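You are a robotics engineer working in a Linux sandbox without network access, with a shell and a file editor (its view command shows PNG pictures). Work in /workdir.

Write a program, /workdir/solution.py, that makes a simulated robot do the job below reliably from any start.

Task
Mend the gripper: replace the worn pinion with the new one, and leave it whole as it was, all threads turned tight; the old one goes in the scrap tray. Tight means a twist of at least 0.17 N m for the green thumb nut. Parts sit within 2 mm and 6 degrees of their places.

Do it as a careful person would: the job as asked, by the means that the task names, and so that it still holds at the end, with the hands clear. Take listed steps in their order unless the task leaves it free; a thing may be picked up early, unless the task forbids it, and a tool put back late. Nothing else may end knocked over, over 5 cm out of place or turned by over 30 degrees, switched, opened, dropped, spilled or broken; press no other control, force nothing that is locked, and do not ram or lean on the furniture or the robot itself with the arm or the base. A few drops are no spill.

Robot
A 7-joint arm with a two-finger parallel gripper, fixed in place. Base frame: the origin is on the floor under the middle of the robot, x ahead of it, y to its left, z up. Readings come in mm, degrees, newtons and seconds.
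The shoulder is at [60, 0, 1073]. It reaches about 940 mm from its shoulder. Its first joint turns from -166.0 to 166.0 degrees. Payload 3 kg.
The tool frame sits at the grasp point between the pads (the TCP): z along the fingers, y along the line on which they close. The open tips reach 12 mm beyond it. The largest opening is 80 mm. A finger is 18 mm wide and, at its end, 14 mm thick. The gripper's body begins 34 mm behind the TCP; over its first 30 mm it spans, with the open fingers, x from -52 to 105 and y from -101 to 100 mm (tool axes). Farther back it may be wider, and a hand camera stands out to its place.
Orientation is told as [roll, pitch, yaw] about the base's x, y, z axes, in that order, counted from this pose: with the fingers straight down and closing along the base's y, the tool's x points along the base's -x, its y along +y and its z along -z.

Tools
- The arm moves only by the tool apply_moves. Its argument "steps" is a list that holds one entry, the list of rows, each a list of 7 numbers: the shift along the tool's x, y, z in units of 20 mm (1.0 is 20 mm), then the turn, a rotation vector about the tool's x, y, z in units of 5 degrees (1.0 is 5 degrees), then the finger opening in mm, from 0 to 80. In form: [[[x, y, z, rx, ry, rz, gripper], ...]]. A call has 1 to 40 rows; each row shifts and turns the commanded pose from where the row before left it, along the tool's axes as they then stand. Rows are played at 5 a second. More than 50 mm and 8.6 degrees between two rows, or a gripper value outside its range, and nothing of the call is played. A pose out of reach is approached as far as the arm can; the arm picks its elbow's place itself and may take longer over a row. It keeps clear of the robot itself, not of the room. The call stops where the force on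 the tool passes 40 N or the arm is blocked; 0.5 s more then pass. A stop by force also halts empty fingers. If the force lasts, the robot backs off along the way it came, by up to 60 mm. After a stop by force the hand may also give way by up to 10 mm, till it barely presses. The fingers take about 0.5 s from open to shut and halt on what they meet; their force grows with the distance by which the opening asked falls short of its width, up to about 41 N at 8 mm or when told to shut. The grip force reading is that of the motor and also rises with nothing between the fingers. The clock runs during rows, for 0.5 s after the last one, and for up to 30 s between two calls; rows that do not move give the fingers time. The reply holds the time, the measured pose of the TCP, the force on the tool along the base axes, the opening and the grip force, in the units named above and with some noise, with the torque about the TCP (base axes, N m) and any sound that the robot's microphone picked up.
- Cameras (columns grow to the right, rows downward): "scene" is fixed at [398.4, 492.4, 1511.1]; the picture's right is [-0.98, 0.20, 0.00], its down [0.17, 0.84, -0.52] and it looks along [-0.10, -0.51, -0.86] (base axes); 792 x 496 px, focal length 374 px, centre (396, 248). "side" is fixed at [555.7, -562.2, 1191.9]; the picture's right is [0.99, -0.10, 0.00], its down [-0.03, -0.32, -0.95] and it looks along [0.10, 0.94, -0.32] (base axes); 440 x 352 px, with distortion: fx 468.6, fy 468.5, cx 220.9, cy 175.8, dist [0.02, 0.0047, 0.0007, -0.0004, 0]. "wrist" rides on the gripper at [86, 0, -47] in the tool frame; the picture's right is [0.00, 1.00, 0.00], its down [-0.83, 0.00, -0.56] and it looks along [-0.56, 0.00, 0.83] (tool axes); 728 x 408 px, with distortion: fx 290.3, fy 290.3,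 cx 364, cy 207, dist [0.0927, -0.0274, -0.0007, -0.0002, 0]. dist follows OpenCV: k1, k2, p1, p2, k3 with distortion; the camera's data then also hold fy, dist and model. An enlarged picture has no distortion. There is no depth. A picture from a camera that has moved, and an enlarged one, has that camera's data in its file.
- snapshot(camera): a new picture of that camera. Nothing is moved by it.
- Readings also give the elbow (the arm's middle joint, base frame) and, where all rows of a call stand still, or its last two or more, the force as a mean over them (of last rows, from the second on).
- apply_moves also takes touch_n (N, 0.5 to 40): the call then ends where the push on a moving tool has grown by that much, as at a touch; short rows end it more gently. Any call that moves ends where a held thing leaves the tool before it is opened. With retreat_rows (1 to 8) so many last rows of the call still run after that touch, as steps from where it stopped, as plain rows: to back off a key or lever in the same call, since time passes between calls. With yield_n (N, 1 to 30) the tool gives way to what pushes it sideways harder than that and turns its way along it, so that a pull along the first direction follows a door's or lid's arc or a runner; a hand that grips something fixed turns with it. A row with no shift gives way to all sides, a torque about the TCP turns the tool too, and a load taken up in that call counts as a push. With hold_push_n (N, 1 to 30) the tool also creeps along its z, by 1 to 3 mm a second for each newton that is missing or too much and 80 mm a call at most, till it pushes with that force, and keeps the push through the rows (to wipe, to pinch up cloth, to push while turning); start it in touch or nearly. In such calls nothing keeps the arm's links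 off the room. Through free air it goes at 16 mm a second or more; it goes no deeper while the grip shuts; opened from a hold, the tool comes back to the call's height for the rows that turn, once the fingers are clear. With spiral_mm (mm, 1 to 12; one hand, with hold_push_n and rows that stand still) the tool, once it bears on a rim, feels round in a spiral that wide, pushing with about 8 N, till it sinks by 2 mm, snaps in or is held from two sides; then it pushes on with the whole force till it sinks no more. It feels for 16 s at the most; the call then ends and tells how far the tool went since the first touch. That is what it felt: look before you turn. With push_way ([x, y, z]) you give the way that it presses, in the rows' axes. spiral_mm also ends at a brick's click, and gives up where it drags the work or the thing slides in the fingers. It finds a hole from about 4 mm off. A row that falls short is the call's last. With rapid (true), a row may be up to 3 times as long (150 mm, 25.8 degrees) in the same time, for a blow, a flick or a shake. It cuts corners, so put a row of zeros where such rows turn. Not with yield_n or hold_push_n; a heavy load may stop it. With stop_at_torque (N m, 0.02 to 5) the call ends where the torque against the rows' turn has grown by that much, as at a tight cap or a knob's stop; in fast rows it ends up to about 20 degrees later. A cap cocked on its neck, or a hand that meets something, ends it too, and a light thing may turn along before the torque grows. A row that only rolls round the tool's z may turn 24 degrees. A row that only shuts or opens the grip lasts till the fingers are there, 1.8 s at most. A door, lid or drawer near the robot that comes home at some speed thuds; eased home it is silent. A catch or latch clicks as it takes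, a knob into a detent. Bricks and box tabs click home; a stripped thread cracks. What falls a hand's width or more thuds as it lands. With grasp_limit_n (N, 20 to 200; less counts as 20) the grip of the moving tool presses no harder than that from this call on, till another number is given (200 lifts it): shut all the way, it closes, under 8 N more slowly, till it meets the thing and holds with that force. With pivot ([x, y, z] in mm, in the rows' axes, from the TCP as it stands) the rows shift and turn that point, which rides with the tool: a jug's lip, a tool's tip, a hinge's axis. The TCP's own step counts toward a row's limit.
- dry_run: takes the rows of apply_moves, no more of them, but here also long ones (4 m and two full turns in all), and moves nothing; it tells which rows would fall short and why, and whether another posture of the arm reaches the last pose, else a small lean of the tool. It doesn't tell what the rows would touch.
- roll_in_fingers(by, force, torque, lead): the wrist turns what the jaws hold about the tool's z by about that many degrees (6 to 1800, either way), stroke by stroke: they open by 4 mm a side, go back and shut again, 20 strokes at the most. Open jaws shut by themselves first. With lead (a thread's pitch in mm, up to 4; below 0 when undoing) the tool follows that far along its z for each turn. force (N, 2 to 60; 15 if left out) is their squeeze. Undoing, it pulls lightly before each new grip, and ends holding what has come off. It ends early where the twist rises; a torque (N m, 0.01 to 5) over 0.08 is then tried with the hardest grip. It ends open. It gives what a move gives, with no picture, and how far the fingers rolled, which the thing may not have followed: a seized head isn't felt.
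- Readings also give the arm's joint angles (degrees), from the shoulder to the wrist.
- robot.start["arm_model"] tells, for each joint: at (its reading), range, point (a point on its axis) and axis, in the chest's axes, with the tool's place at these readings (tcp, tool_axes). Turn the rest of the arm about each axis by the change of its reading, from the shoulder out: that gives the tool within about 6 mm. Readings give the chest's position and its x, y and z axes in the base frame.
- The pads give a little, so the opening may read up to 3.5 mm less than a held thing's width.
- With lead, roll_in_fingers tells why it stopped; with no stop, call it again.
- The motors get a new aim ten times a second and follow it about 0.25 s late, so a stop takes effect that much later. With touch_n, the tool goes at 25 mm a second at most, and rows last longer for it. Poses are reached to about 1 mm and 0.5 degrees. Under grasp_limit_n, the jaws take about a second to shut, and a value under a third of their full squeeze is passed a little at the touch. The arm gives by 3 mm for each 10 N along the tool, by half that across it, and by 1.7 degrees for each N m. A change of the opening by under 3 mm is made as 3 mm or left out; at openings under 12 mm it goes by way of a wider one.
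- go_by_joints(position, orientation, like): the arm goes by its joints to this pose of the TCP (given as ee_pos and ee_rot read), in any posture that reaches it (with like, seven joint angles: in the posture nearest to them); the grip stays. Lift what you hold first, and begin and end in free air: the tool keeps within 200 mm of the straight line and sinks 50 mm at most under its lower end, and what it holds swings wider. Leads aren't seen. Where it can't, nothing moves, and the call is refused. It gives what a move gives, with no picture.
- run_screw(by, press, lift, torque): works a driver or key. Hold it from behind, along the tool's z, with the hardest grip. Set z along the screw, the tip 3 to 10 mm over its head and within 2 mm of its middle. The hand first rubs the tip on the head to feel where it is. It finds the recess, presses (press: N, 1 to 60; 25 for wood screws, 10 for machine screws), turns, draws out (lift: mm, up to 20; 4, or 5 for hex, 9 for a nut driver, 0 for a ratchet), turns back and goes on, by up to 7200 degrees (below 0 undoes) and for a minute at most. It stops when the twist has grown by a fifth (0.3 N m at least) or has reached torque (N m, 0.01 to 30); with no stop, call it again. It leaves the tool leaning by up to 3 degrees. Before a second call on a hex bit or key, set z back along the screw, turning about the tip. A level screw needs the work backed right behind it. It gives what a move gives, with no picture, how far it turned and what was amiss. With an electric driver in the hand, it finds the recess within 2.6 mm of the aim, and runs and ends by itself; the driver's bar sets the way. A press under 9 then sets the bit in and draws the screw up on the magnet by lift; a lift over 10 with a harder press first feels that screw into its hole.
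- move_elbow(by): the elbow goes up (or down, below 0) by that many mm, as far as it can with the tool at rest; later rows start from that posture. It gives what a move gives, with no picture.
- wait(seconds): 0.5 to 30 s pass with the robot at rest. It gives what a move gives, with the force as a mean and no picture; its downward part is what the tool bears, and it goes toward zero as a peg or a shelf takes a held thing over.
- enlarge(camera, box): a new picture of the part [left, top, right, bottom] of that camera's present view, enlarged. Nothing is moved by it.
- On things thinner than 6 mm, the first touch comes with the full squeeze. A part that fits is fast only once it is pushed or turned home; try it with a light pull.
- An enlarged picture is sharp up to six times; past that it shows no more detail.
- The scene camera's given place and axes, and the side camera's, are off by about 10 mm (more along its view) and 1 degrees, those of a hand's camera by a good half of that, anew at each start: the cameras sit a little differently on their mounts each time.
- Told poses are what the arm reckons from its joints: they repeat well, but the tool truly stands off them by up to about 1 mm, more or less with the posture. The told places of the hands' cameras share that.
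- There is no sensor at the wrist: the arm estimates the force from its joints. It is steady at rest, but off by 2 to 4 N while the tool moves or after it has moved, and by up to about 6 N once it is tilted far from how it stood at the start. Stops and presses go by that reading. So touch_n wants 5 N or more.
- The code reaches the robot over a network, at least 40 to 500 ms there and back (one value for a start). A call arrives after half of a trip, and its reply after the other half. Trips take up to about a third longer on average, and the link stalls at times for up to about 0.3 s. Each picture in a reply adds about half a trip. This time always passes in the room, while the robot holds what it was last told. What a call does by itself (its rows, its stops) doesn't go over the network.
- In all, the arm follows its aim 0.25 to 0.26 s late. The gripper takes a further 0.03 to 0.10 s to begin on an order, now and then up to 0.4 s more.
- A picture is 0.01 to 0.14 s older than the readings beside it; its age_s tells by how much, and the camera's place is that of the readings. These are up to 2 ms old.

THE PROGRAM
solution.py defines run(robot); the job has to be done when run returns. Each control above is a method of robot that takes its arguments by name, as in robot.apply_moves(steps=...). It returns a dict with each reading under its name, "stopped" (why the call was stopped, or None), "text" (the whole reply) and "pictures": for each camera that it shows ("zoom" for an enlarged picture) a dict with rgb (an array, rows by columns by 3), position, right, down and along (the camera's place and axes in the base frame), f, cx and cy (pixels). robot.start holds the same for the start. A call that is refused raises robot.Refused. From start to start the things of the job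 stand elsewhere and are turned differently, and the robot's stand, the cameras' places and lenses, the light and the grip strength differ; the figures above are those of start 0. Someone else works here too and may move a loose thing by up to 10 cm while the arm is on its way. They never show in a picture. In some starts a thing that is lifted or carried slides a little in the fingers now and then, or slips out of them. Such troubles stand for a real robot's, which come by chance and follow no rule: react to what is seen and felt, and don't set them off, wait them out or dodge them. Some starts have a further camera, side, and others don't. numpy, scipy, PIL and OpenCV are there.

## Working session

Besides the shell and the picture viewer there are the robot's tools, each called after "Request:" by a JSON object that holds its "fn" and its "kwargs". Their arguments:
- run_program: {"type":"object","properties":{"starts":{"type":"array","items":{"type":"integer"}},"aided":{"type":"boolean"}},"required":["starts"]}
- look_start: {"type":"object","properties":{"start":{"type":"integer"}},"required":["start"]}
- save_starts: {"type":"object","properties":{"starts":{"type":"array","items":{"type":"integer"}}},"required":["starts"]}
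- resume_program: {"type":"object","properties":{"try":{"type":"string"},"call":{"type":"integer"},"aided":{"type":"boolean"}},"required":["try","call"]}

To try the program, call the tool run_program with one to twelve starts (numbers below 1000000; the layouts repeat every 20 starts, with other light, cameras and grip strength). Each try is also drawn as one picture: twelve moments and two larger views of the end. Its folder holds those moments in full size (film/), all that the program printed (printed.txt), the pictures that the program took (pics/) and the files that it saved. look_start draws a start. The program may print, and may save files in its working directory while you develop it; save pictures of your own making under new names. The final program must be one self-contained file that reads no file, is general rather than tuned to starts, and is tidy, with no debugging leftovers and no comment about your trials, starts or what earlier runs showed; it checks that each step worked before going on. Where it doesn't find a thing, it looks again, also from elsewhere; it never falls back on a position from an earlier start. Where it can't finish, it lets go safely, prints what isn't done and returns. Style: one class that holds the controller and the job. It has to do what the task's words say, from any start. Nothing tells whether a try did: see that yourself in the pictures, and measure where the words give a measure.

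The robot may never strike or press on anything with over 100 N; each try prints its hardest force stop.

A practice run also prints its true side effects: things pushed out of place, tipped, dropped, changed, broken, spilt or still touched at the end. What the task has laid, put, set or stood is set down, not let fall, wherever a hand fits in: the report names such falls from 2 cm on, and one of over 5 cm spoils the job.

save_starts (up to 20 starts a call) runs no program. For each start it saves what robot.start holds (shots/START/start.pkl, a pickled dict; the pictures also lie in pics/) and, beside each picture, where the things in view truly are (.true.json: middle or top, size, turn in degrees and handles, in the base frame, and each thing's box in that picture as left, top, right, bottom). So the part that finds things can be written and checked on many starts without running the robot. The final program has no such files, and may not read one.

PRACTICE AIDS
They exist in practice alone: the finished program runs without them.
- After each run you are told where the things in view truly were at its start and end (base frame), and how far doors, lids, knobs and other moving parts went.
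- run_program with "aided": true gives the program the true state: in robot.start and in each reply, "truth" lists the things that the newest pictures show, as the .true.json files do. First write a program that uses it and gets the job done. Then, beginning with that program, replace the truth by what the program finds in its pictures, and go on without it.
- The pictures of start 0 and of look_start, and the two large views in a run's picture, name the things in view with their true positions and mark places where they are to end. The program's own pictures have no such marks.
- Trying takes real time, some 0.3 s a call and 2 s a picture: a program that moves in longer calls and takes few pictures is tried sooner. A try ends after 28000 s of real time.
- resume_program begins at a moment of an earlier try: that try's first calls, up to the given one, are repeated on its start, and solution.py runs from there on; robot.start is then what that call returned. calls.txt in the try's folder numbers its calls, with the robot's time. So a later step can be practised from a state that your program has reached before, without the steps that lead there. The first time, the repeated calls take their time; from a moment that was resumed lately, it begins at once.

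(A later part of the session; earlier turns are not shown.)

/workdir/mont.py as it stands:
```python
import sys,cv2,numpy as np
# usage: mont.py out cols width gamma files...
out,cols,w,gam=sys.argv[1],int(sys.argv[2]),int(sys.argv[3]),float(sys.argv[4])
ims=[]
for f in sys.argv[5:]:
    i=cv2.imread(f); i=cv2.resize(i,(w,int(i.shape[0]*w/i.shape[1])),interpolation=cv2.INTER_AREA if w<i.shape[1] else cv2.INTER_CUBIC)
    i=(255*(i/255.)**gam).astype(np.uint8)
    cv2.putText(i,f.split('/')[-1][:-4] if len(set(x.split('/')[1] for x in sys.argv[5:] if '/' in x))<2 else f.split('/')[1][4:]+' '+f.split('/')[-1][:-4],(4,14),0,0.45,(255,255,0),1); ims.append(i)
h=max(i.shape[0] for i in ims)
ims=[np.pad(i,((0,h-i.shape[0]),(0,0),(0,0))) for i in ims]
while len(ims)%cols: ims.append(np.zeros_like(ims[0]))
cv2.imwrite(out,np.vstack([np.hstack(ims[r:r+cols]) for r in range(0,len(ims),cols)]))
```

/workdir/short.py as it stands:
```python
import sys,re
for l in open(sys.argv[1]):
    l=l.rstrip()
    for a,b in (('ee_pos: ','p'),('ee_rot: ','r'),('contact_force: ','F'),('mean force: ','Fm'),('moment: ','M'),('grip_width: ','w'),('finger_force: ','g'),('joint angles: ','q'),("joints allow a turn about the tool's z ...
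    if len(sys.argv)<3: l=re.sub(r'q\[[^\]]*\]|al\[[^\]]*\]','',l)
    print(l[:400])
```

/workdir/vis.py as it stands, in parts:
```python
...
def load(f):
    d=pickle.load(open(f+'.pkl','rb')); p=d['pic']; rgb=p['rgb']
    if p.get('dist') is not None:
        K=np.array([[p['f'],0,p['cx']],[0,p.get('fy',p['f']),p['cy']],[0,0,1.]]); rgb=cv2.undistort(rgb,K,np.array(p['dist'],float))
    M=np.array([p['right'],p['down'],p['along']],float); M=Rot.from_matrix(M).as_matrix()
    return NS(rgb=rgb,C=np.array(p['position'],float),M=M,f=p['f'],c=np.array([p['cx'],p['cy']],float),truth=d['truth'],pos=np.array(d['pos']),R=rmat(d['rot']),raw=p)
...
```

View /workdir/v/a.png

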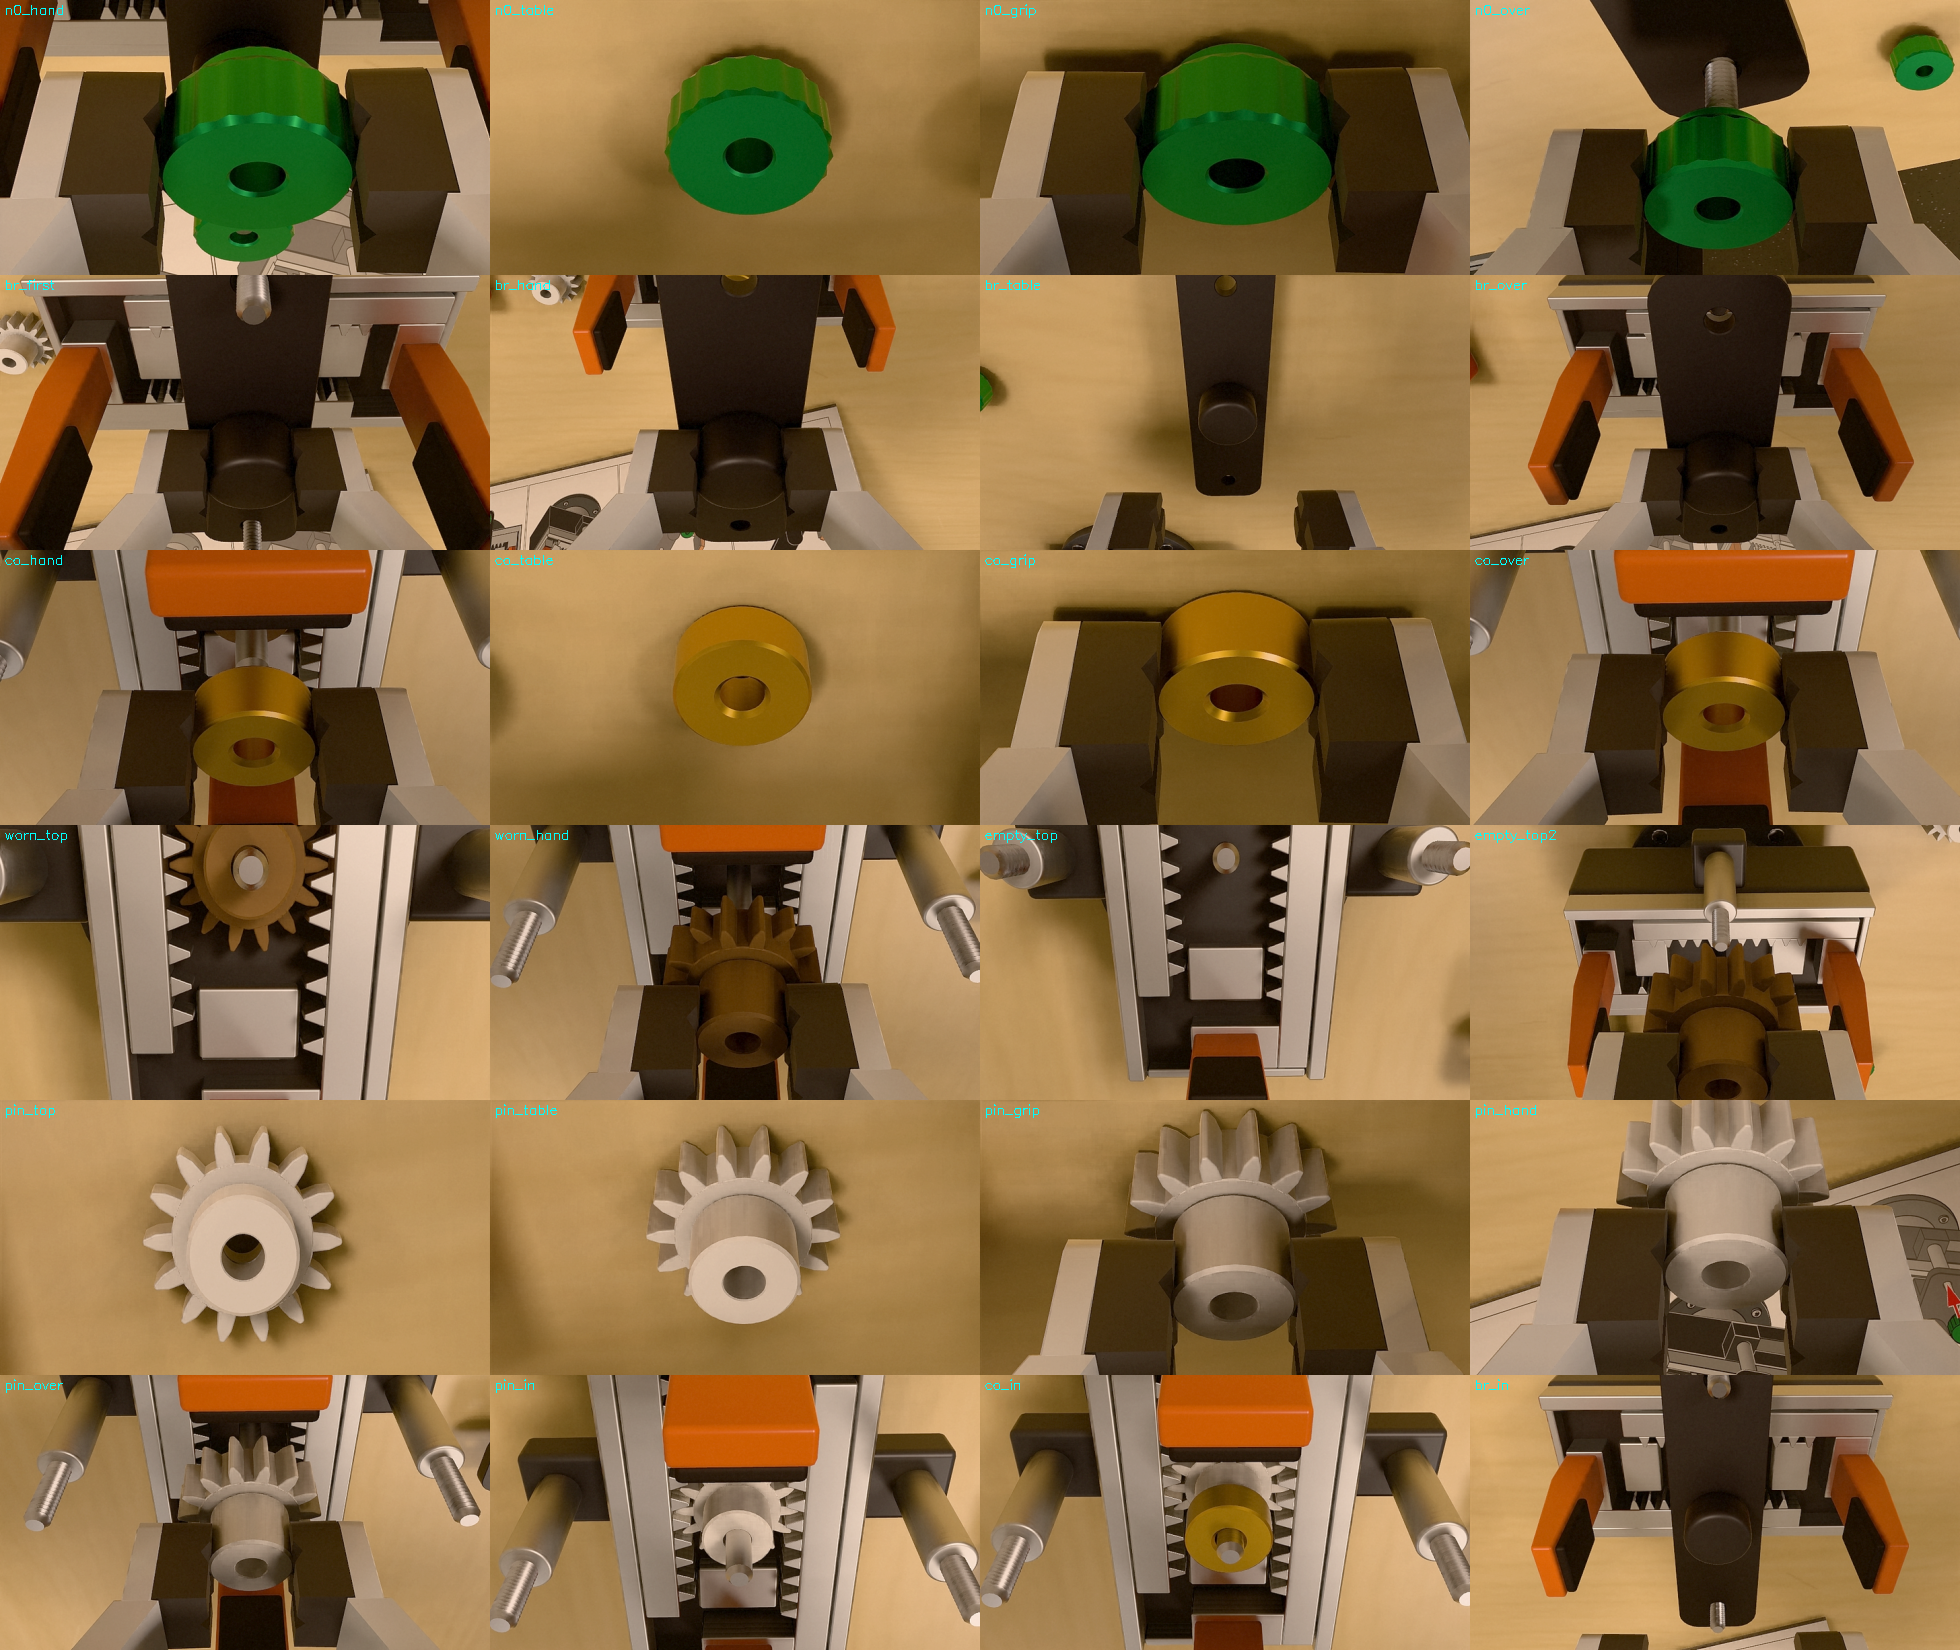

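```bash
cd /workdir; tail -n +61 runs/010_start13/solution.py | sed -n '/def run/,$p'; cat t6.py | head -30; for s in runs/012_start*; do grep -H -E "stop|slid" $s/printed.txt | cut -c1-170; done; grep -n -B3 -A2 "left the tool" runs/012_start*/log.txt | cut -c1-260
```

```text
from vis import *
def feat(rgb,s=1.0):
    x=np.log(cv2.GaussianBlur(rgb.astype(np.float32),(0,0),s)+6); return np.stack([x[...,0]-x[...,1],x[...,2]-x[...,1],x.mean(-1)],-1)
def st(tag,G): print(f'{tag:28s}',' '.join(str(np.percentile(G.reshape(-1,3)[:,k],[3,25,50,75,97]).round(2)) for k in range(3)))
d='runs/011_start4/'; t=np.median(feat(load(d+'top2').rgb)[20:150,200:500].reshape(-1,3),0)
def box(n,x0,y0,x1,y1,tag):
    G=feat(load(d+n).rgb)-t; s=728/606.7; st(tag,G[int(y0*s):int(y1*s),int(x0*s):int(x1*s)])
box('co_table',250,85,375,215,'brass'); box('co_table',385,130,405,210,'shadow collar'); box('pin_table',225,70,410,230,'white'); box('pin_table',430,100,460,190,'shadow pin')
box('worn_hand',235,120,380,190,'brown'); box('worn_top',260,20,360,100,'brown top'); box('br_table',275,40,350,250,'bridge'); box('br_table',230,160,255,215,'shadow br'); box('worn',220,10,410,90,'orange'); box('co_grip',60,55,200,68,'deep shadow')
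for dd in ('runs/011_start9/','runs/011_start13/'):
    d=dd; v=load(d+'top2'); F=feat(v.rgb,.7); t=np.median(F[20:150,200:500].reshape(-1,3),0); G=F-t
    for x in v.truth:
        if 'centre' in x and x['name'] in('brass collar','pinion','worn pinion','gripper bridge','green thumb nut','scrap tray'):
            P=np.array(x['centre'])+(np.array([25,-25,0]) if 'tray' in x['name'] else 0); q=pr(v,P).astype(int); st(x['name'],G[q[1]-6:q[1]+7,q[0]-5:q[0]+6])
    box('worn_hand',235,120,380,190,'brown'); box('worn_top',260,20,360,100,'brown top'); box('worn',240,20,390,70,'orange')
runs/012_start20/printed.txt:slid 0 3 [-0.6 -0.3 15.7] [ 0.5  0.9 16.4] 0
runs/012_start20/printed.txt:slid 0 4 [ 0.5  0.9 16.4] [-0.7 -0.5 15.5] 0
runs/012_start20/printed.txt:slid 0 5 [-0.7 -0.5 15.5] [ 0.3 -0.9 16.6] 0
runs/012_start20/printed.txt:slid 1 2 [ 0.2 -1.3 15.8] [ 1.   0.9 15.9] 0
runs/012_start20/printed.txt:slid 1 4 [ 1.   0.9 15.9] [ 0.2 -0.8 15.4] 0
runs/012_start20/printed.txt:slid 2 2 [-0.4 -1.2 15.9] [ 0.9  0.7 15.3] 0
runs/012_start20/printed.txt:slid 2 4 [ 0.9  0.7 15.3] [ 0.  -0.4 15.6] 0
runs/012_start20/printed.txt:slid 3 2 [-0.5 -0.8 16.3] [-0.2  0.7 16.2] 1
runs/012_start20/printed.txt:slid 3 4 [-0.2  0.7 16.2] [-0.3 -1.3 16.4] 0
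runs/012_start25/printed.txt:slid 0 1 [-0.4  0.2 16.1] [ 0.2 -0.6 15.2] 1
runs/012_start25/printed.txt:slid 0 5 [ 0.2 -0.6 15.2] [-0.3  0.6 16. ] 1
runs/012_start25/printed.txt:slid 1 0 [-36.4 -35.9  15.7] [-36.  -36.3  48.6] 0
runs/012_start25/printed.txt:slid 1 1 [-36.  -36.3  48.6] [-37.1 -36.  158. ] 0
runs/012_start25/printed.txt:slid 1 2 [-37.1 -36.  158. ] [193.6 101.7 159.4] 0
runs/012_start25/printed.txt:slid 1 3 [193.6 101.7 159.4] [195.  102.1 139.2] 0
runs/012_start25/printed.txt:slid 1 4 [195.  102.1 139.2] [-36.8 -36.8 159.5] 0
runs/012_start25/printed.txt:slid 1 5 [-36.8 -36.8 159.5] [-37.4 -36.5  29.2] 0
runs/012_start26/printed.txt:slid 0 2 [-0.5 -0.4 16.1] [-1.6  0.9 16.6] 1
runs/012_start26/printed.txt:slid 0 5 [-1.6  0.9 16.6] [-0.8 -0.4 16.3] 0
runs/012_start26/printed.txt:slid 1 2 [-0.3 -0.3 16.2] [-1.2  0.7 16.4] 0
runs/012_start26/printed.txt:slid 1 5 [-1.2  0.7 16.4] [ 0.3  0.6 17.3] 0
runs/012_start26/printed.txt:slid 2 0 [-17.7 -44.6  16.1] [-18.2 -44.9  48.7] 0
runs/012_start26/printed.txt:slid 2 1 [-18.2 -44.9  48.7] [-18.  -45.1 159.5] 0
runs/012_start26/printed.txt:slid 2 2 [-18.  -45.1 159.5] [-72.9 153.3 159.3] 0
runs/012_start26/printed.txt:slid 2 3 [-72.9 153.3 159.3] [-72.1 154.7 138.5] 0
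runs/012_start26/printed.txt:slid 2 4 [-72.1 154.7 138.5] [-35.4 -85.  159.2] 0
runs/012_start26/printed.txt:slid 2 5 [-35.4 -85.  159.2] [-35.7 -85.9  29.1] 0
runs/012_start26/printed.txt:slid 3 2 [-0.5  0.3 15.7] [-1.7  0.7 15.9] 0
runs/012_start26/printed.txt:slid 3 4 [-1.7  0.7 15.9] [-0.7 -0.4 16. ] 0
runs/012_start27/printed.txt:slid 3 0 [-17.9 -10.4  15.7] [-18.7 -11.5  48.9] 0
runs/012_start27/printed.txt:slid 3 1 [-18.7 -11.5  48.9] [-17.9 -11.1 158.4] 0
runs/012_start27/printed.txt:slid 3 2 [-17.9 -11.1 158.4] [-160.7   95.5  158.4] 0
runs/012_start27/printed.txt:slid 3 3 [-160.7   95.5  158.4] [-160.3   96.7  139.1] 0
runs/012_start27/printed.txt:slid 3 4 [-160.3   96.7  139.1] [-81.5 -47.4 159. ] 0
runs/012_start27/printed.txt:slid 3 5 [-81.5 -47.4 159. ] [-81.9 -47.4  28.6] 0
runs/012_start28/printed.txt:slid 0 2 [ 0.1  0.3 15.6] [-1.5  1.1 15.8] 1
runs/012_start28/printed.txt:slid 0 4 [-1.5  1.1 15.8] [-0.   0.4 14.9] 1
runs/012_start28/printed.txt:slid 1 2 [ 0.3  0.1 16.3] [-1.3  0.6 16. ] 0
runs/012_start28/printed.txt:slid 1 4 [-1.3  0.6 16. ] [ 0.5  0.5 16. ] 0
runs/012_start28/printed.txt:slid 3 2 [ 0.  -0.  15.5] [-1.8  0.5 17.9] 0
runs/012_start28/printed.txt:slid 3 4 [-1.8  0.5 17.9] [-0.2  0.5 17.7] 0
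runs/012_start34/printed.txt:stop 1 2 stopped in row 3: the held thing left the tool; the commanded pose is now the measured one
runs/012_start34/printed.txt:slid 2 0 [-0.1 -0.4 15.6] [-1.4 -0.8 15.7] 0
runs/012_start34/printed.txt:slid 2 2 [-1.4 -0.8 15.7] [-0.   0.2 16.1] 0
runs/012_start34/printed.txt:slid 3 2 [-0.5 -0.6 16.1] [ 0.4  0.6 16.8] 0
runs/012_start34/printed.txt:slid 3 4 [ 0.4  0.6 16.8] [ 0.2 -0.7 16.2] 0
runs/012_start35/printed.txt:slid 1 1 [-0.4 -0.2 16.4] [ 31.2   7.8 133.6] 91
runs/012_start35/printed.txt:stop 1 2 stopped in row 1: the held thing left the tool; the commanded pose is now the measured one
runs/012_start38/printed.txt:slid 3 0 [-18.3  16.2  15.9] [-18.5  16.1  48.6] 0
runs/012_start38/printed.txt:slid 3 1 [-18.5  16.1  48.6] [-18.6  16.3 159.2] 0
runs/012_start38/printed.txt:slid 3 2 [-18.6  16.3 159.2] [-226.4  -47.4  158.3] 0
runs/012_start38/printed.txt:slid 3 3 [-226.4  -47.4  158.3] [-226.8  -45.7  138.4] 0
runs/012_start38/printed.txt:slid 3 4 [-226.8  -45.7  138.4] [-63.2  51.9 158.3] 0
runs/012_start38/printed.txt:slid 3 5 [-63.2  51.9 158.3] [-63.1  51.2  29.3] 0
runs/012_start45/printed.txt:slid 0 2 [ 0.1  0.4 15.8] [ 0.1  0.5 18.6] 0
runs/012_start45/printed.txt:slid 2 2 [ 0.   0.  16.6] [-0.8  0.3 19.3] 0
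runs/012_start48/printed.txt:slid 0 2 [ 0.8 -0.5 16.5] [-0.2  0.4 16.6] 0
runs/012_start48/printed.txt:slid 0 4 [-0.2  0.4 16.6] [ 0.6 -0.8 16. ] 0
runs/012_start48/printed.txt:slid 2 3 [-0.3 -0.5 16. ] [-0.1  1.  15.7] 0
runs/012_start48/printed.txt:slid 3 3 [-0.4 -0.4 14.8] [-0.2  0.6 16. ] 0
runs/012_start48/printed.txt:slid 3 4 [-0.2  0.6 16. ] [-1.  -0.1 14.9] 0
runs/012_start34/log.txt-30-   REL 0 [ 0.  -0.6 16.3] yaw 111 tilt 0 [513.0, 303.0, 763.0] 15.6
runs/012_start34/log.txt-31-go 32.5 p[512.4 303.3 890.0] r[0.0 0.0 45.3] F[-0.6 0.3 -0.8] M[0.11 0.0 0.01] w15.6 g42.1 q3 17.3 
runs/012_start34/log.txt-32-   REL 1 [-0.2 -0.6 16. ] yaw 111 tilt 0 [513.0, 303.0, 874.0] 15.6
runs/012_start34/log.txt:33:go 33.8 p[544.3 318.7 890.1] r[0.1 0.3 68.4] F[-0.6 -0.1 0.3] M[0.09 -0.17 0.17] w0.0 g32.1 q3 19.9 heard: thud stopped in row 3: the held thing left the tool; the commanded pose is now the measured one
runs/012_start34/log.txt-34-go 35.6 p[544.1 318.9 890.2] r[0.0 0.2 68.2] F[-0.2 -0.21 0.11] M[0.11 0.0 0.13] w0.0 g32.2 q3 19.9 
runs/012_start34/log.txt-35-go 36.9 p[544.2 318.3 999.3] r[0.1 0.2 68.2] F[-1.4 -1.1 0.3] M[0.26 -0.08 0.06] w34.1 g0.1 q3 22.3 
--
runs/012_start35/log.txt-30-   REL 0 [-0.2 -0.5 15.8] yaw -38 tilt 0 [456.0, 175.0, 764.0] 15.9
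runs/012_start35/log.txt-31-go 33.6 p[456.0 174.5 889.5] r[0.1 0.1 44.9] F[1.2 0.6 -2.3] M[0.02 0.07 -0.1] w4.7 g0.0 q3 -23.2 
runs/012_start35/log.txt-32-   REL 1 [ 31.2   7.8 133.6] yaw -103 tilt 91 [428.0, 158.0, 756.0] 4.7
runs/012_start35/log.txt:33:go 34.6 p[457.5 176.3 890.7] r[0.1 0.0 45.9] F[-0.2 -0.1 -0.5] M[-0.21 -0.11 0.01] w0.0 g29.2 q3 -23.1 stopped in row 1: the held thing left the tool; the commanded pose is now the measured one
runs/012_start35/log.txt-34-go 36.4 p[457.3 176.3 890.6] r[0.1 0.0 45.9] F[-0.42 -0.35 -0.5] M[-0.18 -0.13 0.01] w0.0 g28.8 q3 -23.1 
runs/012_start35/log.txt-35-go 37.7 p[457.0 175.7 999.5] r[0.1 0.0 45.9] F[0.2 0.6 -1.6] M[-0.08 0.12 0.18] w34.1 g0.0 q3 -20.8 
```

```bash
cd /workdir; python - <<'E'
import pickle
d=pickle.load(open('shots/0/start.pkl','rb'))
print(d['arm_model']); print(d.keys())
E
python mont.py v/a.png 3 650 0.7 runs/011_start4/{worn_grip,open0,open1,bridge,br_grip,br_far}.png; sed -n 1,200p runs/011_start4/log.txt | grep -v TRUTH | sed -n '1,12p;24,42p' | cut -c1-200
```

```text
{'at': [15.54, -37.17, 1.56, 146.12, 1.01, 71.06, 16.49], 'range': [[-164.0, 164.0], [-99.0, 99.0], [-164.0, 164.0], [6.0, 174.0], [-164.0, 164.0], [-33.0, 179.0], [-209.0, 119.0]], 'point': [[60.0, 0.0, 0.0], [60.0, 0.0, 0.0], [-123.9, -51.1, 251.8], [-61.2, -31.4, 301.6], [312.4, 80.5, 254.9], [312.4, 80.5, 254.9], [396.7, 105.4, 147.9]], 'axis': [[0.0, 0.0, 1.0], [-0.2679, 0.9635, 0.0], [-0.582, -0.1618, 0.7969], [-0.2886, 0.9573, -0.0164], [0.907, 0.2679, -0.3249], [-0.2832, 0.9591, 0.0002], [-0.0004, 0.0001, -1.0]], 'slides': [False, False, False, False, False, False, False], 'tcp': [396.7, 105.4, 47.9], 'tool_axes': [[-1.0, 0.0008, 0.0004], [0.0008, 1.0, 0.0001], [-0.0004, 0.0001, -1.0]]}
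dict_keys(['stopped', 'text', 't', 'ee_pos', 'ee_rot', 'contact_force', 'moment', 'grip_width', 'finger_force', 'joint angles', 'elbow', 'chest position', 'chest axes', 'pictures', 'arm_model'])
go 2.1 p[562.0 152.9 1090.0] r[0.1 0.0 45.2] F[0.2 0.2 -1.5] M[-0.07 -0.02 -0.04] w80.0 g0.1 q3 7.2 
go 5.5 p[599.4 189.8 879.6] r[0.1 0.3 -64.1] F[-1.6 0.2 -1.1] M[-0.05 -0.13 -0.11] w34.4 g0.1 q3 2.4 
go 6.8 p[598.9 190.1 829.1] r[0.1 0.0 -73.6] F[-1.0 1.3 -0.1] M[-0.03 0.07 -0.09] w34.4 g0.1 q3 0.3 
spin 10.2 p[599.8 189.1 829.6] r[0.1 -0.1 -153.3] F[1.4 -0.4 -1.4] M[-0.12 0.01 -0.11] w23.0 g43.8 q3 49.6 
spin 13.6 p[598.9 188.9 829.0] r[0.0 0.1 -74.1] F[-1.5 0.3 -2.1] M[-0.01 -0.06 -0.21] w32.9 g0.1 q3 -1.0 
go 14.4 p[598.6 189.1 829.9] r[0.0 0.1 -73.5] F[-1.6 0.1 -2.6] M[0.03 -0.19 -0.15] w32.9 g0.1 q3 -0.9 
spin 18.0 p[599.0 188.9 830.4] r[0.2 0.0 -153.3] F[-3.7 -3.2 -0.9] M[0.04 -0.06 -0.12] w22.8 g24.5 q3 49.8 
spin 21.8 p[599.4 190.0 830.3] r[-0.1 0.1 -74.1] F[-1.7 1.4 -3.7] M[-0.11 -0.13 -0.12] w32.7 g0.0 q3 -0.4 
go 22.6 p[599.4 189.8 831.1] r[-0.1 0.1 -73.6] F[-2.0 0.8 -3.6] M[-0.1 -0.16 -0.13] w32.7 g0.1 q3 -0.4 
spin 26.2 p[598.6 188.4 831.4] r[-0.1 -0.1 -153.4] F[-3.6 -3.9 1.5] M[-0.07 0.01 0.01] w22.6 g25.0 q3 50.0 
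spin 30.0 p[598.9 190.2 831.0] r[-0.2 0.0 -74.1] F[-0.5 1.4 -1.3] M[-0.03 0.08 -0.06] w32.7 g0.1 q3 -0.4 
go 30.8 p[599.1 189.8 831.9] r[-0.2 0.0 -73.6] F[-1.1 0.3 -1.8] M[0.12 -0.02 -0.03] w32.7 g0.0 q3 -0.4 
go 62.0 p[598.9 189.0 835.0] r[-0.1 0.2 -73.8] F[-0.8 1.6 -1.2] M[-0.21 -0.03 -0.1] w32.9 g0.0 q3 -0.7 
spin 65.7 p[599.3 189.2 835.3] r[-0.2 -0.2 -153.8] F[-2.7 -1.2 3.1] M[-0.07 -0.14 -0.06] w23.2 g26.2 q3 49.8 
go 67.1 p[599.1 189.7 837.8] r[-0.2 -0.2 -153.9] F[-0.62 1.09 -1.28] M[-0.01 -0.2 -0.13] w23.2 g25.7 q3 50.1 
go 68.5 p[598.9 188.9 850.3] r[-0.2 -0.2 -153.9] F[-1.5 1.5 -2.2] M[-0.12 -0.07 -0.09] w23.2 g26.1 q3 51.6 
go 69.3 p[598.8 188.9 869.2] r[-0.2 -0.2 -153.9] F[-2.3 1.8 -3.0] M[-0.07 -0.19 -0.16] w23.2 g26.4 q3 53.9 
spin 71.3 p[598.5 189.8 869.5] r[0.0 -0.1 45.5] F[-1.3 2.2 -1.9] M[-0.18 -0.04 0.0] w23.2 g26.2 q3 25.0 
go 72.3 p[598.7 189.5 889.4] r[0.0 -0.2 45.0] F[-0.5 1.4 -4.0] M[-0.27 0.07 -0.18] w23.2 g25.9 q3 25.9 
go 73.7 p[587.0 35.8 889.3] r[0.0 0.1 44.7] F[-0.1 0.5 -1.1] M[-0.03 0.01 -0.14] w23.2 g26.1 q3 22.6 
go 75.1 p[586.8 36.5 741.8] r[0.0 0.1 44.7] F[-0.7 0.4 0.0] M[-0.02 -0.05 -0.12] w23.2 g25.9 q3 13.7 
go 76.8 p[586.5 36.1 733.8] r[0.0 0.2 44.8] F[-0.7 1.4 -0.4] M[-0.11 0.1 0.0] w23.2 g25.9 q3 13.1 stopped in row 5: TOUCH
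go 77.8 p[586.4 36.1 733.7] r[0.0 0.2 44.8] F[-0.74 1.51 -0.49] M[-0.11 0.11 0.0] w38.2 g0.0 q3 13.1 
go 79.3 p[586.3 36.2 889.9] r[0.0 0.1 44.8] F[0.5 0.0 -1.8] M[0.02 0.04 -0.18] w38.2 g0.1 q3 24.9 
go 82.5 p[667.1 257.2 879.1] r[-0.1 0.0 -64.0] F[-2.3 1.1 -1.4] M[0.03 -0.22 -0.21] w34.0 g0.0 q3 7.8 
go 83.9 p[666.3 257.7 829.7] r[-0.1 0.0 -73.5] F[-0.9 1.0 -2.4] M[-0.01 -0.06 -0.07] w34.0 g0.1 q3 6.8 
spin 87.3 p[667.8 257.0 830.3] r[0.1 0.0 -153.5] F[-0.9 0.4 -2.8] M[-0.08 -0.32 0.11] w23.0 g43.7 q3 53.3 
spin 90.7 p[666.5 257.7 829.9] r[-0.1 0.3 -74.2] F[0.1 1.6 -1.0] M[-0.07 -0.06 -0.22] w32.9 g0.1 q3 6.9 
go 91.4 p[666.7 257.5 831.0] r[-0.1 0.2 -73.7] F[-1.5 1.2 -1.1] M[-0.11 -0.25 -0.28] w32.9 g0.0 q3 7.0 
spin 95.1 p[666.8 256.7 831.2] r[0.1 0.1 -153.3] F[-6.6 -0.8 1.6] M[-0.21 -0.07 -0.14] w22.6 g25.8 q3 52.5 
spin 99.1 p[666.4 257.8 830.8] r[0.1 0.3 -73.9] F[0.5 0.7 -1.3] M[0.03 0.08 -0.08] w32.7 g0.0 q3 5.0 
```

View /workdir/v/a.png

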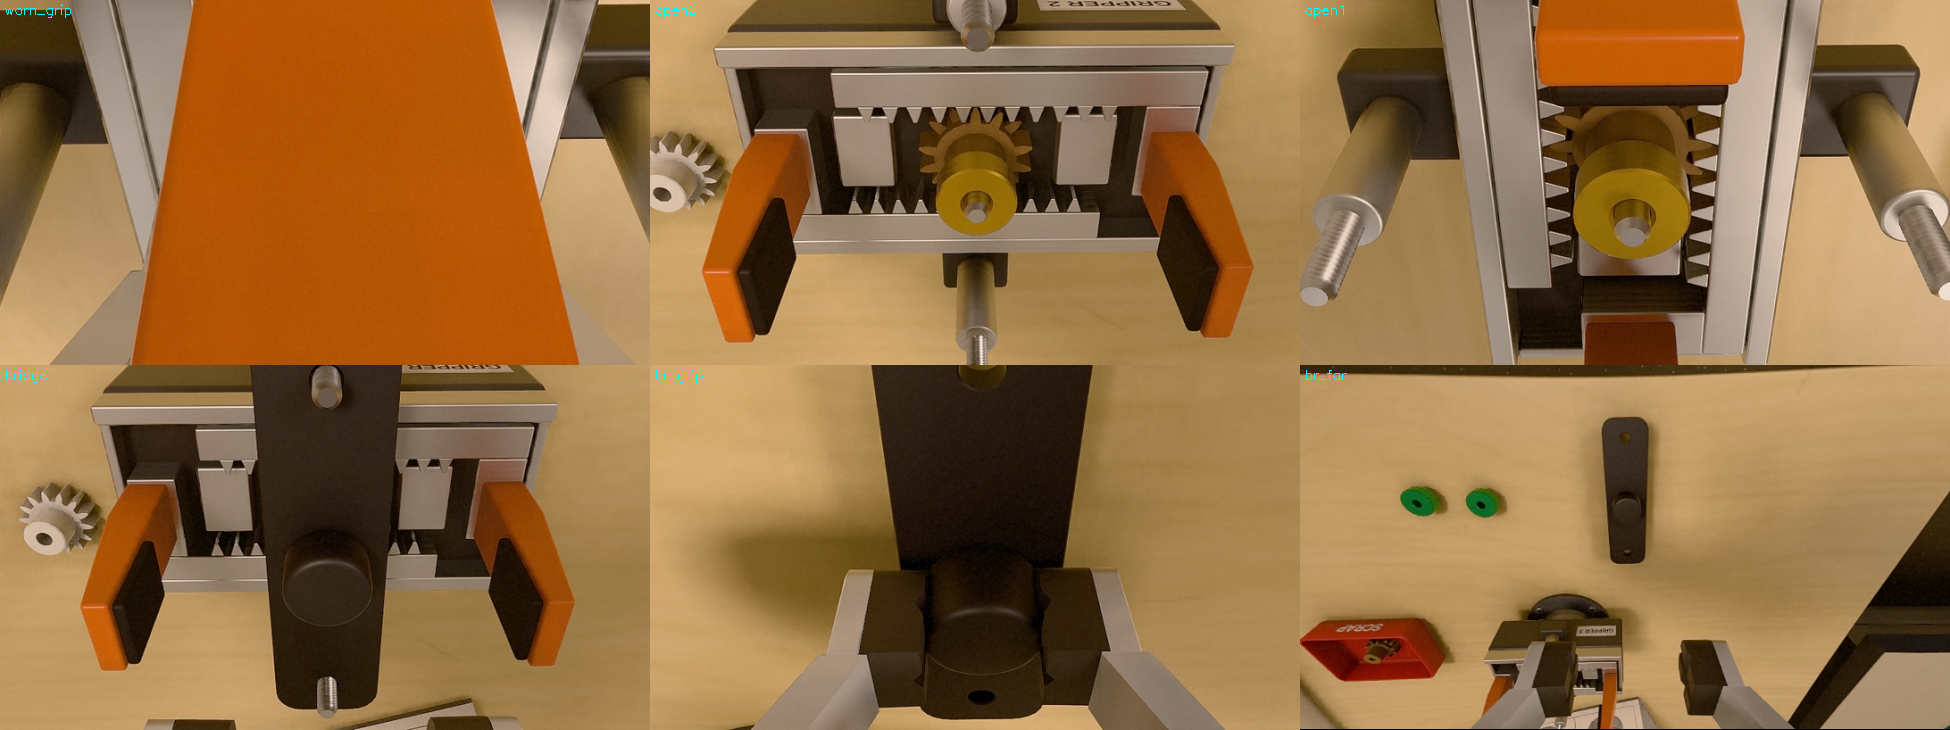

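```bash
mkdir -p /workdir/old && cd /workdir && mv e[1-9].py t[1-6].py short.py old/ 2>/dev/null; cat > main.py <<'E'
"""Replace the worn pinion of a small rack-and-pinion gripper.

Lengths are in mm, angles in degrees. The gripper under repair is called the unit. Its frame has
the origin on the table under the shaft, x along the bridge (away from the robot) and z up.
A part's frame has the origin in the middle of its top face and z along its axis.
A pose of the hand is [x, y, z, roll, lean, yaw], with the yaw not wrapped.
"""
from itertools import combinations, product
from types import SimpleNamespace as Record

import cv2
import numpy as np
from scipy.optimize import least_squares
from scipy.spatial.transform import Rotation

X, Y, Z = np.eye(3)
FINGERS_DOWN = np.diag([-1., 1., -1.])
SHOULDER = np.array([60., 0., 1073.])
WRIST_BACK, WRIST_ASIDE, WRIST_REACH = 207, 88, 716
YAW_RANGE = (-95, 185)          # of the hand, counted from the direction in which the arm points
LEANS = (0, -10, -16, -21, 10, 20, 30, 40, 48)
TIP = 11.7                      # of the fingers, beyond the TCP
CELL, CELLS = 2, 500            # of the map, which is centred on the unit
MARGINS = (2, 4, 7, 10, 14)
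STUD, PITCH, THREAD = 48, 1.0, 6.0
TRAY_HEIGHT, TRAY_FLOOR = 28, 4

# Boxes are (x0, x1, y0, y1, z0, z1).
UNIT = [(-34, 34, -66, 66, 28, 71), (-60, 60, -16, 16, 50, 110), (-60, 60, -11, 11, 35, 60),
        (-10, 10, 42, 57, 70, 124), (-10, 10, -57, -42, 70, 124),
        (-46, 46, -26, 26, 0, 8), (-26, 26, -46, 46, 0, 8), (-37, 37, -37, 37, 0, 8), (-28, 28, -28, 28, 0, 30)]
HAND = [(-22, 22, -102, 102, -50, -34), (-33, 33, -102, 102, -105, -50), (-54, -29, -32, 32, -105, -50),
        (66, 106, -16, 16, -75, -34), (30, 90, -10, 10, -110, -62), (-48, 48, -48, 48, -150, -105),
        (-70, 70, -70, 70, -260, -150)]


def turn(yaw, lean=0., roll=0.):
    return Rotation.from_euler('xyz', [roll, lean, yaw], degrees=True).as_matrix()


def tool_axes(pose):
    return turn(*pose[:2:-1]) @ FINGERS_DOWN


def heading(vector):
    return np.degrees(np.arctan2(vector[1], vector[0]))


def wrap(angle, period=360):
    return (angle + period / 2) % period - period / 2


def at_height(pose, z):
    return np.r_[pose[:2], z, pose[3:]]


def corners(box):
    return np.array(list(product(box[:2], box[2:4], box[4:])), float)


def skin(boxes):
    """Points all over the surfaces of these boxes."""
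    points = []
    for box in boxes:
        low, high = np.array(box[::2]), np.array(box[1::2])
        grid = np.array(list(product(*(np.linspace(a, b, int((b - a) / 5) + 2) for a, b in zip(low, high)))))
        points.append(grid[((grid == low) | (grid == high)).any(1)])
    return np.vstack(points)


def fingers(opening):
    half = opening / 2
    return [(-9, 9, *sorted((side * half, side * (half + thick))), *span)
            for side in (-1, 1) for thick, span in ((14, (-6, TIP)), (24, (-34, -6)))]


def outline(points, z=0., wall=0.):
    """Edge samples of a face that lies left of the closed line: place, way into the face, wall height."""
    along = np.roll(points, -1, 0) - np.roll(points, 1, 0)
    along /= np.linalg.norm(along, axis=1)[:, None]
    ones = np.ones(len(points))
    return np.c_[points, z * ones, -along[:, 1], along[:, 0], 0 * ones, wall * ones]


def circle(radius, count, x=0.):
    angles = np.arange(count) * 2 * np.pi / count
    return np.c_[x + radius * np.cos(angles), radius * np.sin(angles)]


def washer(outer, inner, z=0.):
    return np.vstack([outline(circle(outer, 40), z), outline(circle(inner, 24)[::-1], z)])


def teeth(z):
    flank = np.array([[11.2, -1.35], [12.3, -1.3], [13.5, -1.05], [14.8, -.72], [16, -.4]])
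    tooth = outline(np.vstack([flank, flank[::-1] * [1, -1]]), z)[[1, 2, 3, 6, 7, 8]]
    return np.vstack([np.c_[tooth[:, :3] @ axes.T, tooth[:, 3:6] @ axes.T, tooth[:, 6]]
                      for axes in (turn(k * 360 / 14) for k in range(14))])


def plate():
    half = [(x, -16) for x in np.linspace(-52, 52, 21)] + [(57.7, -13.7)]
    half += [(60, y) for y in np.linspace(-8, 8, 7)] + [(57.7, 13.7)]
    lines = [np.vstack([half, -np.array(half)])] + [circle(3.5, 16, x)[::-1] for x in (-STUD, STUD)]
    return np.vstack([outline(line, -14, 6) for line in lines])


# seat: top face in the unit's frame; rise: TCP over the top face; lift: travel till it is off its
# shaft or studs; period: turn after which it looks the same (0: round).
NUT = dict(colour='green', face=washer(11.15, 3.5), height=13, radius=12, width=23, rise=1.5, lift=10, period=0)
BRIDGE = dict(colour='black', face=plate(), height=40, radius=62, width=21, rise=0, lift=23, period=180)
COLLAR = dict(colour='brass', face=washer(9.4, 4.2), height=9, radius=10, width=19, rise=4.5, lift=13, period=0)
PINION = dict(face=np.vstack([washer(8.3, 3.3), teeth(-12)]), height=22, radius=16, width=16, rise=4.5, lift=35,
              period=360 / 14)


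class Mender:
    """Controller and job. RuntimeError: a step can't be done. LookupError: the held part is lost."""

    def __init__(self, robot):
        self.robot, self.reply = robot, robot.start
        self.pose, self.doubt = self.measured(), 1.
        self.opening = float(np.clip(self.reply['grip_width'], 0, 80))
        self.mount = np.zeros(6)
        self.hand = skin(HAND)
        self.held = None
        self.origin = self.axes = self.table_colour = self.ground = self.free = self.tray = None

        def part(name, kind, x, z, **more):
            return Record(name=name, seat=np.array([x, 0., z]), place=None, axes=None, **kind, **more)
        self.nuts = [part('near nut', NUT, -STUD, 109), part('far nut', NUT, STUD, 109)]
        self.bridge = part('bridge', BRIDGE, 0, 110)
        self.collar = part('collar', COLLAR, 0, 89)
        self.worn = part('worn pinion', PINION, 0, 80, colour='brown')
        self.new = part('new pinion', PINION, 0, 80, colour='white')
        self.parts = [*self.nuts, self.bridge, self.collar, self.worn, self.new]

    # ---- Motion

    def measured(self):
        position, (roll, lean, yaw) = self.reply['ee_pos'], self.reply['ee_rot']
        near = heading(position - SHOULDER) - self.reply['joint angles'][6]
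        return np.r_[position, roll, lean, near + wrap(yaw - near)]

    def play(self, poses, opening, **options):
        """Lead the hand through these poses, one a row, and keep track of the commanded pose.

        Returns whether the call ran to its end.
        """
        start, rows = self.pose, []
        for before, after in zip([start, *poses], poses):
            back = tool_axes(before).T
            spin = Rotation.from_matrix(back @ tool_axes(after)).as_rotvec(degrees=True)
            rows.append([*map(float, back @ (after - before)[:3] / 20), *map(float, spin / 5), float(opening)])
        self.reply = self.robot.apply_moves(steps=[rows], **options)
        self.opening = opening
        stopped, now, way = self.reply['stopped'], self.measured(), poses[-1] - start
        short = 'out of reach' in self.reply['text']
        if short or 'hold_push_n' in options or (stopped and "row's line" not in stopped):
            self.pose, self.doubt = now, 1.
        elif stopped:
            self.pose, self.doubt = start + way * np.clip((now - start) @ way / (way @ way), 0, 1), self.doubt + .2
        else:
            self.pose, self.doubt = poses[-1], self.doubt + .01
            if not options and self.reply['finger_force'] < 5:
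                gain = self.doubt / (self.doubt + 1)
                self.pose, self.doubt = self.pose + gain * (now - self.pose), gain
        if self.held and self.reply['grip_width'] < self.held.width - 6:
            raise LookupError(f'the {self.held.name} slipped out of the fingers')
        if short:
            raise RuntimeError('a pose is out of reach')
        if stopped and not options:
            raise RuntimeError('the hand met something')
        return not stopped

    def move(self, pose, opening=None, step=40., **options):
        """Go straight to a pose, by at most step mm a row. Returns whether the hand got there."""
        way = pose - self.pose
        count = int(max(np.linalg.norm(way[:3]) / step, np.linalg.norm(way[3:]) / 8)) + 1
        poses = np.linspace(self.pose, pose, count + 1)[1:]
        opening = self.opening if opening is None else opening
        return all(self.play(list(poses[k:k + 40]), opening, **options) for k in range(0, count, 40))

    def feel(self, z, step=2., force=7):
        """Go up or down to height z, or till the hand meets something. Returns whether it got there."""
        return self.move(at_height(self.pose, z), step=step, touch_n=force)

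    def grip(self, opening):
        self.play([self.pose], opening)

    def spin(self, yaw, opening, rate=23., **options):
        """Set the fingers, then turn the hand about its own axis."""
        count = int(abs(yaw - self.pose[5]) / rate) + 1
        return self.play(list(np.linspace(self.pose, np.r_[self.pose[:5], yaw], count + 1)), opening, **options)

    def travel(self, pose, opening=None, stay_high=False):
        """Go to a pose over everything in the way; with stay_high, stop where things come near."""
        opening = self.opening if opening is None else opening
        body = self.body(max(opening, self.opening))
        heights = self.heights()[-1]
        level = max(self.lowest(on_way, body, heights) for on_way in np.linspace(self.pose, pose, 25))
        if level > self.pose[2] + 1:
            self.move(at_height(self.pose, level))
        self.move(at_height(pose, max(level, pose[2])), opening)
        z = max(pose[2], self.lowest(pose, body, heights)) if stay_high else pose[2]
        if self.pose[2] > z + 2:
            self.move(at_height(pose, z))

    # ---- Reach and clearance

    @staticmethod
    def reachable(pose):
        wrist = pose[:3] - WRIST_BACK * tool_axes(pose)[:, 2] - SHOULDER
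        out, aside = np.hypot(*wrist[:2]), pose[5] - heading(wrist)
        slope = np.radians(pose[4]) * np.cos(np.radians(aside))
        span = np.hypot(out - WRIST_ASIDE * np.cos(slope), wrist[2] + WRIST_ASIDE * np.sin(slope))
        return 250 < span < WRIST_REACH and YAW_RANGE[0] <= aside <= YAW_RANGE[1]

    def within_reach(self, pose):
        """The pose, drawn toward the robot as far as is needed."""
        for share in np.arange(0, .5, .01):
            nearer = pose - share * np.r_[pose[:2] - SHOULDER[:2], 0, 0, 0, 0]
            if self.reachable(nearer):
                return nearer
        return None

    def world(self, local):
        return np.asarray(local, float) @ self.axes.T + self.origin

    def local(self, points):
        return (points - self.origin) @ self.axes

    def cell(self, points):
        """Index into the map of these places."""
        index = np.clip(np.rint(self.local(points)[..., :2] / CELL).astype(int) + CELLS // 2, 0, CELLS - 1)
        return index[..., 0], index[..., 1]

    def map_places(self, height):
        steps = (np.arange(CELLS) - CELLS // 2) * CELL
        return self.world(np.stack(np.meshgrid(steps, steps, [height], indexing='ij'), -1)[:, :, 0])

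    def footprint(self, points):
        """The cells under the hull of these points."""
        cells = np.zeros((CELLS, CELLS), np.uint8)
        cv2.fillConvexPoly(cells, cv2.convexHull(np.c_[self.cell(points)[::-1]].astype(np.int32)), 1)
        return cells > 0

    @staticmethod
    def box(part):
        half = min(part.radius, 16)
        return -part.radius, part.radius, -half, half, -part.height, 0

    def relief(self, without=None):
        """Height over the table of the surroundings, the unit and the parts that lie about."""
        relief = self.ground.copy()
        solids = [self.world(corners(box)) for box in UNIT]
        solids += [corners(self.box(part)) @ part.axes.T + part.place for part in self.parts
                   if part.place is not None and part is not without]
        for solid in solids:
            relief = np.maximum(relief, self.footprint(solid) * np.float32(solid[:, 2].max() - self.origin[2]))
        return relief

    def heights(self, without=None):
        """The relief grown by each of the margins. The bare table doesn't count."""
        relief = self.relief(without)
        grown = [cv2.dilate(relief, cv2.getStructuringElement(cv2.MORPH_ELLIPSE, (2 * (m // CELL) + 1,) * 2))
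                 for m in MARGINS]
        return [np.where(g > 0, g + m, -50) + self.origin[2] for g, m in zip(grown, MARGINS)]

    def body(self, opening):
        """Points all over the hand and what it holds, in the tool's frame."""
        if self.held is None:
            return np.vstack([self.hand, skin(fingers(opening))])
        carried = skin([self.box(self.held)]) @ self.held.hand_axes.T + self.held.hand_place
        return np.vstack([self.hand, skin(fingers(self.held.width + 12)), carried])

    def lowest(self, pose, body, heights):
        """The least height of the TCP at which the body is over these heights."""
        points = body @ tool_axes(pose).T + at_height(pose[:3], 0)
        return max((heights[self.cell(points)] - points[:, 2]).max(), self.origin[2] + 45 - points[:, 2].min())\
            if False else (heights[self.cell(points)] - points[:, 2]).max()

    def clearance(self, pose, body, heights):
        return max((m for m, h in zip(MARGINS, heights) if self.lowest(pose, body, h) <= pose[2]), default=0)
E
python - <<'E'
import pickle,glob,numpy as np
for n in ['s0','s1','s2','over0','over1']+[f'cal{k}' for k in range(7)]:
    d=pickle.load(open(f'/workdir/runs/010_start13/{n}.pkl','rb')); print(n,d['pos'],d['rot'],round(d['pic']['f']))
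E
cd /workdir; python mont.py v/a.png 3 650 0.8 runs/010_start{0,2,17}/s{0,1,2}.png
```

```text
s0 [341.2, 323.4, 1093.1] [0.0, 0.0, 0.0] 290
s1 [341.4, 323.7, 1129.3] [0.2, -12.0, -0.1] 290
s2 [411.7, 323.2, 1129.1] [0.1, -11.7, -0.1] 290
over0 [499.1, 228.4, 1089.5] [0.1, 0.0, 45.2] 290
over1 [619.3, 348.9, 1089.9] [0.0, 0.1, 44.9] 290
cal0 [640.2, 370.7, 980.1] [0.0, 0.0, 44.9] 290
cal1 [626.2, 356.5, 889.8] [0.0, -0.1, 45.0] 290
cal2 [632.9, 363.9, 899.3] [0.1, 0.1, -45.2] 290
cal3 [597.8, 398.6, 890.0] [0.2, 0.0, -45.1] 290
cal4 [632.9, 364.0, 900.8] [0.2, 0.3, 135.1] 290
cal5 [597.5, 398.9, 970.4] [0.0, -0.1, 134.8] 290
cal6 [641.7, 368.1, 900.6] [0.1, 0.1, -155.1] 290
```

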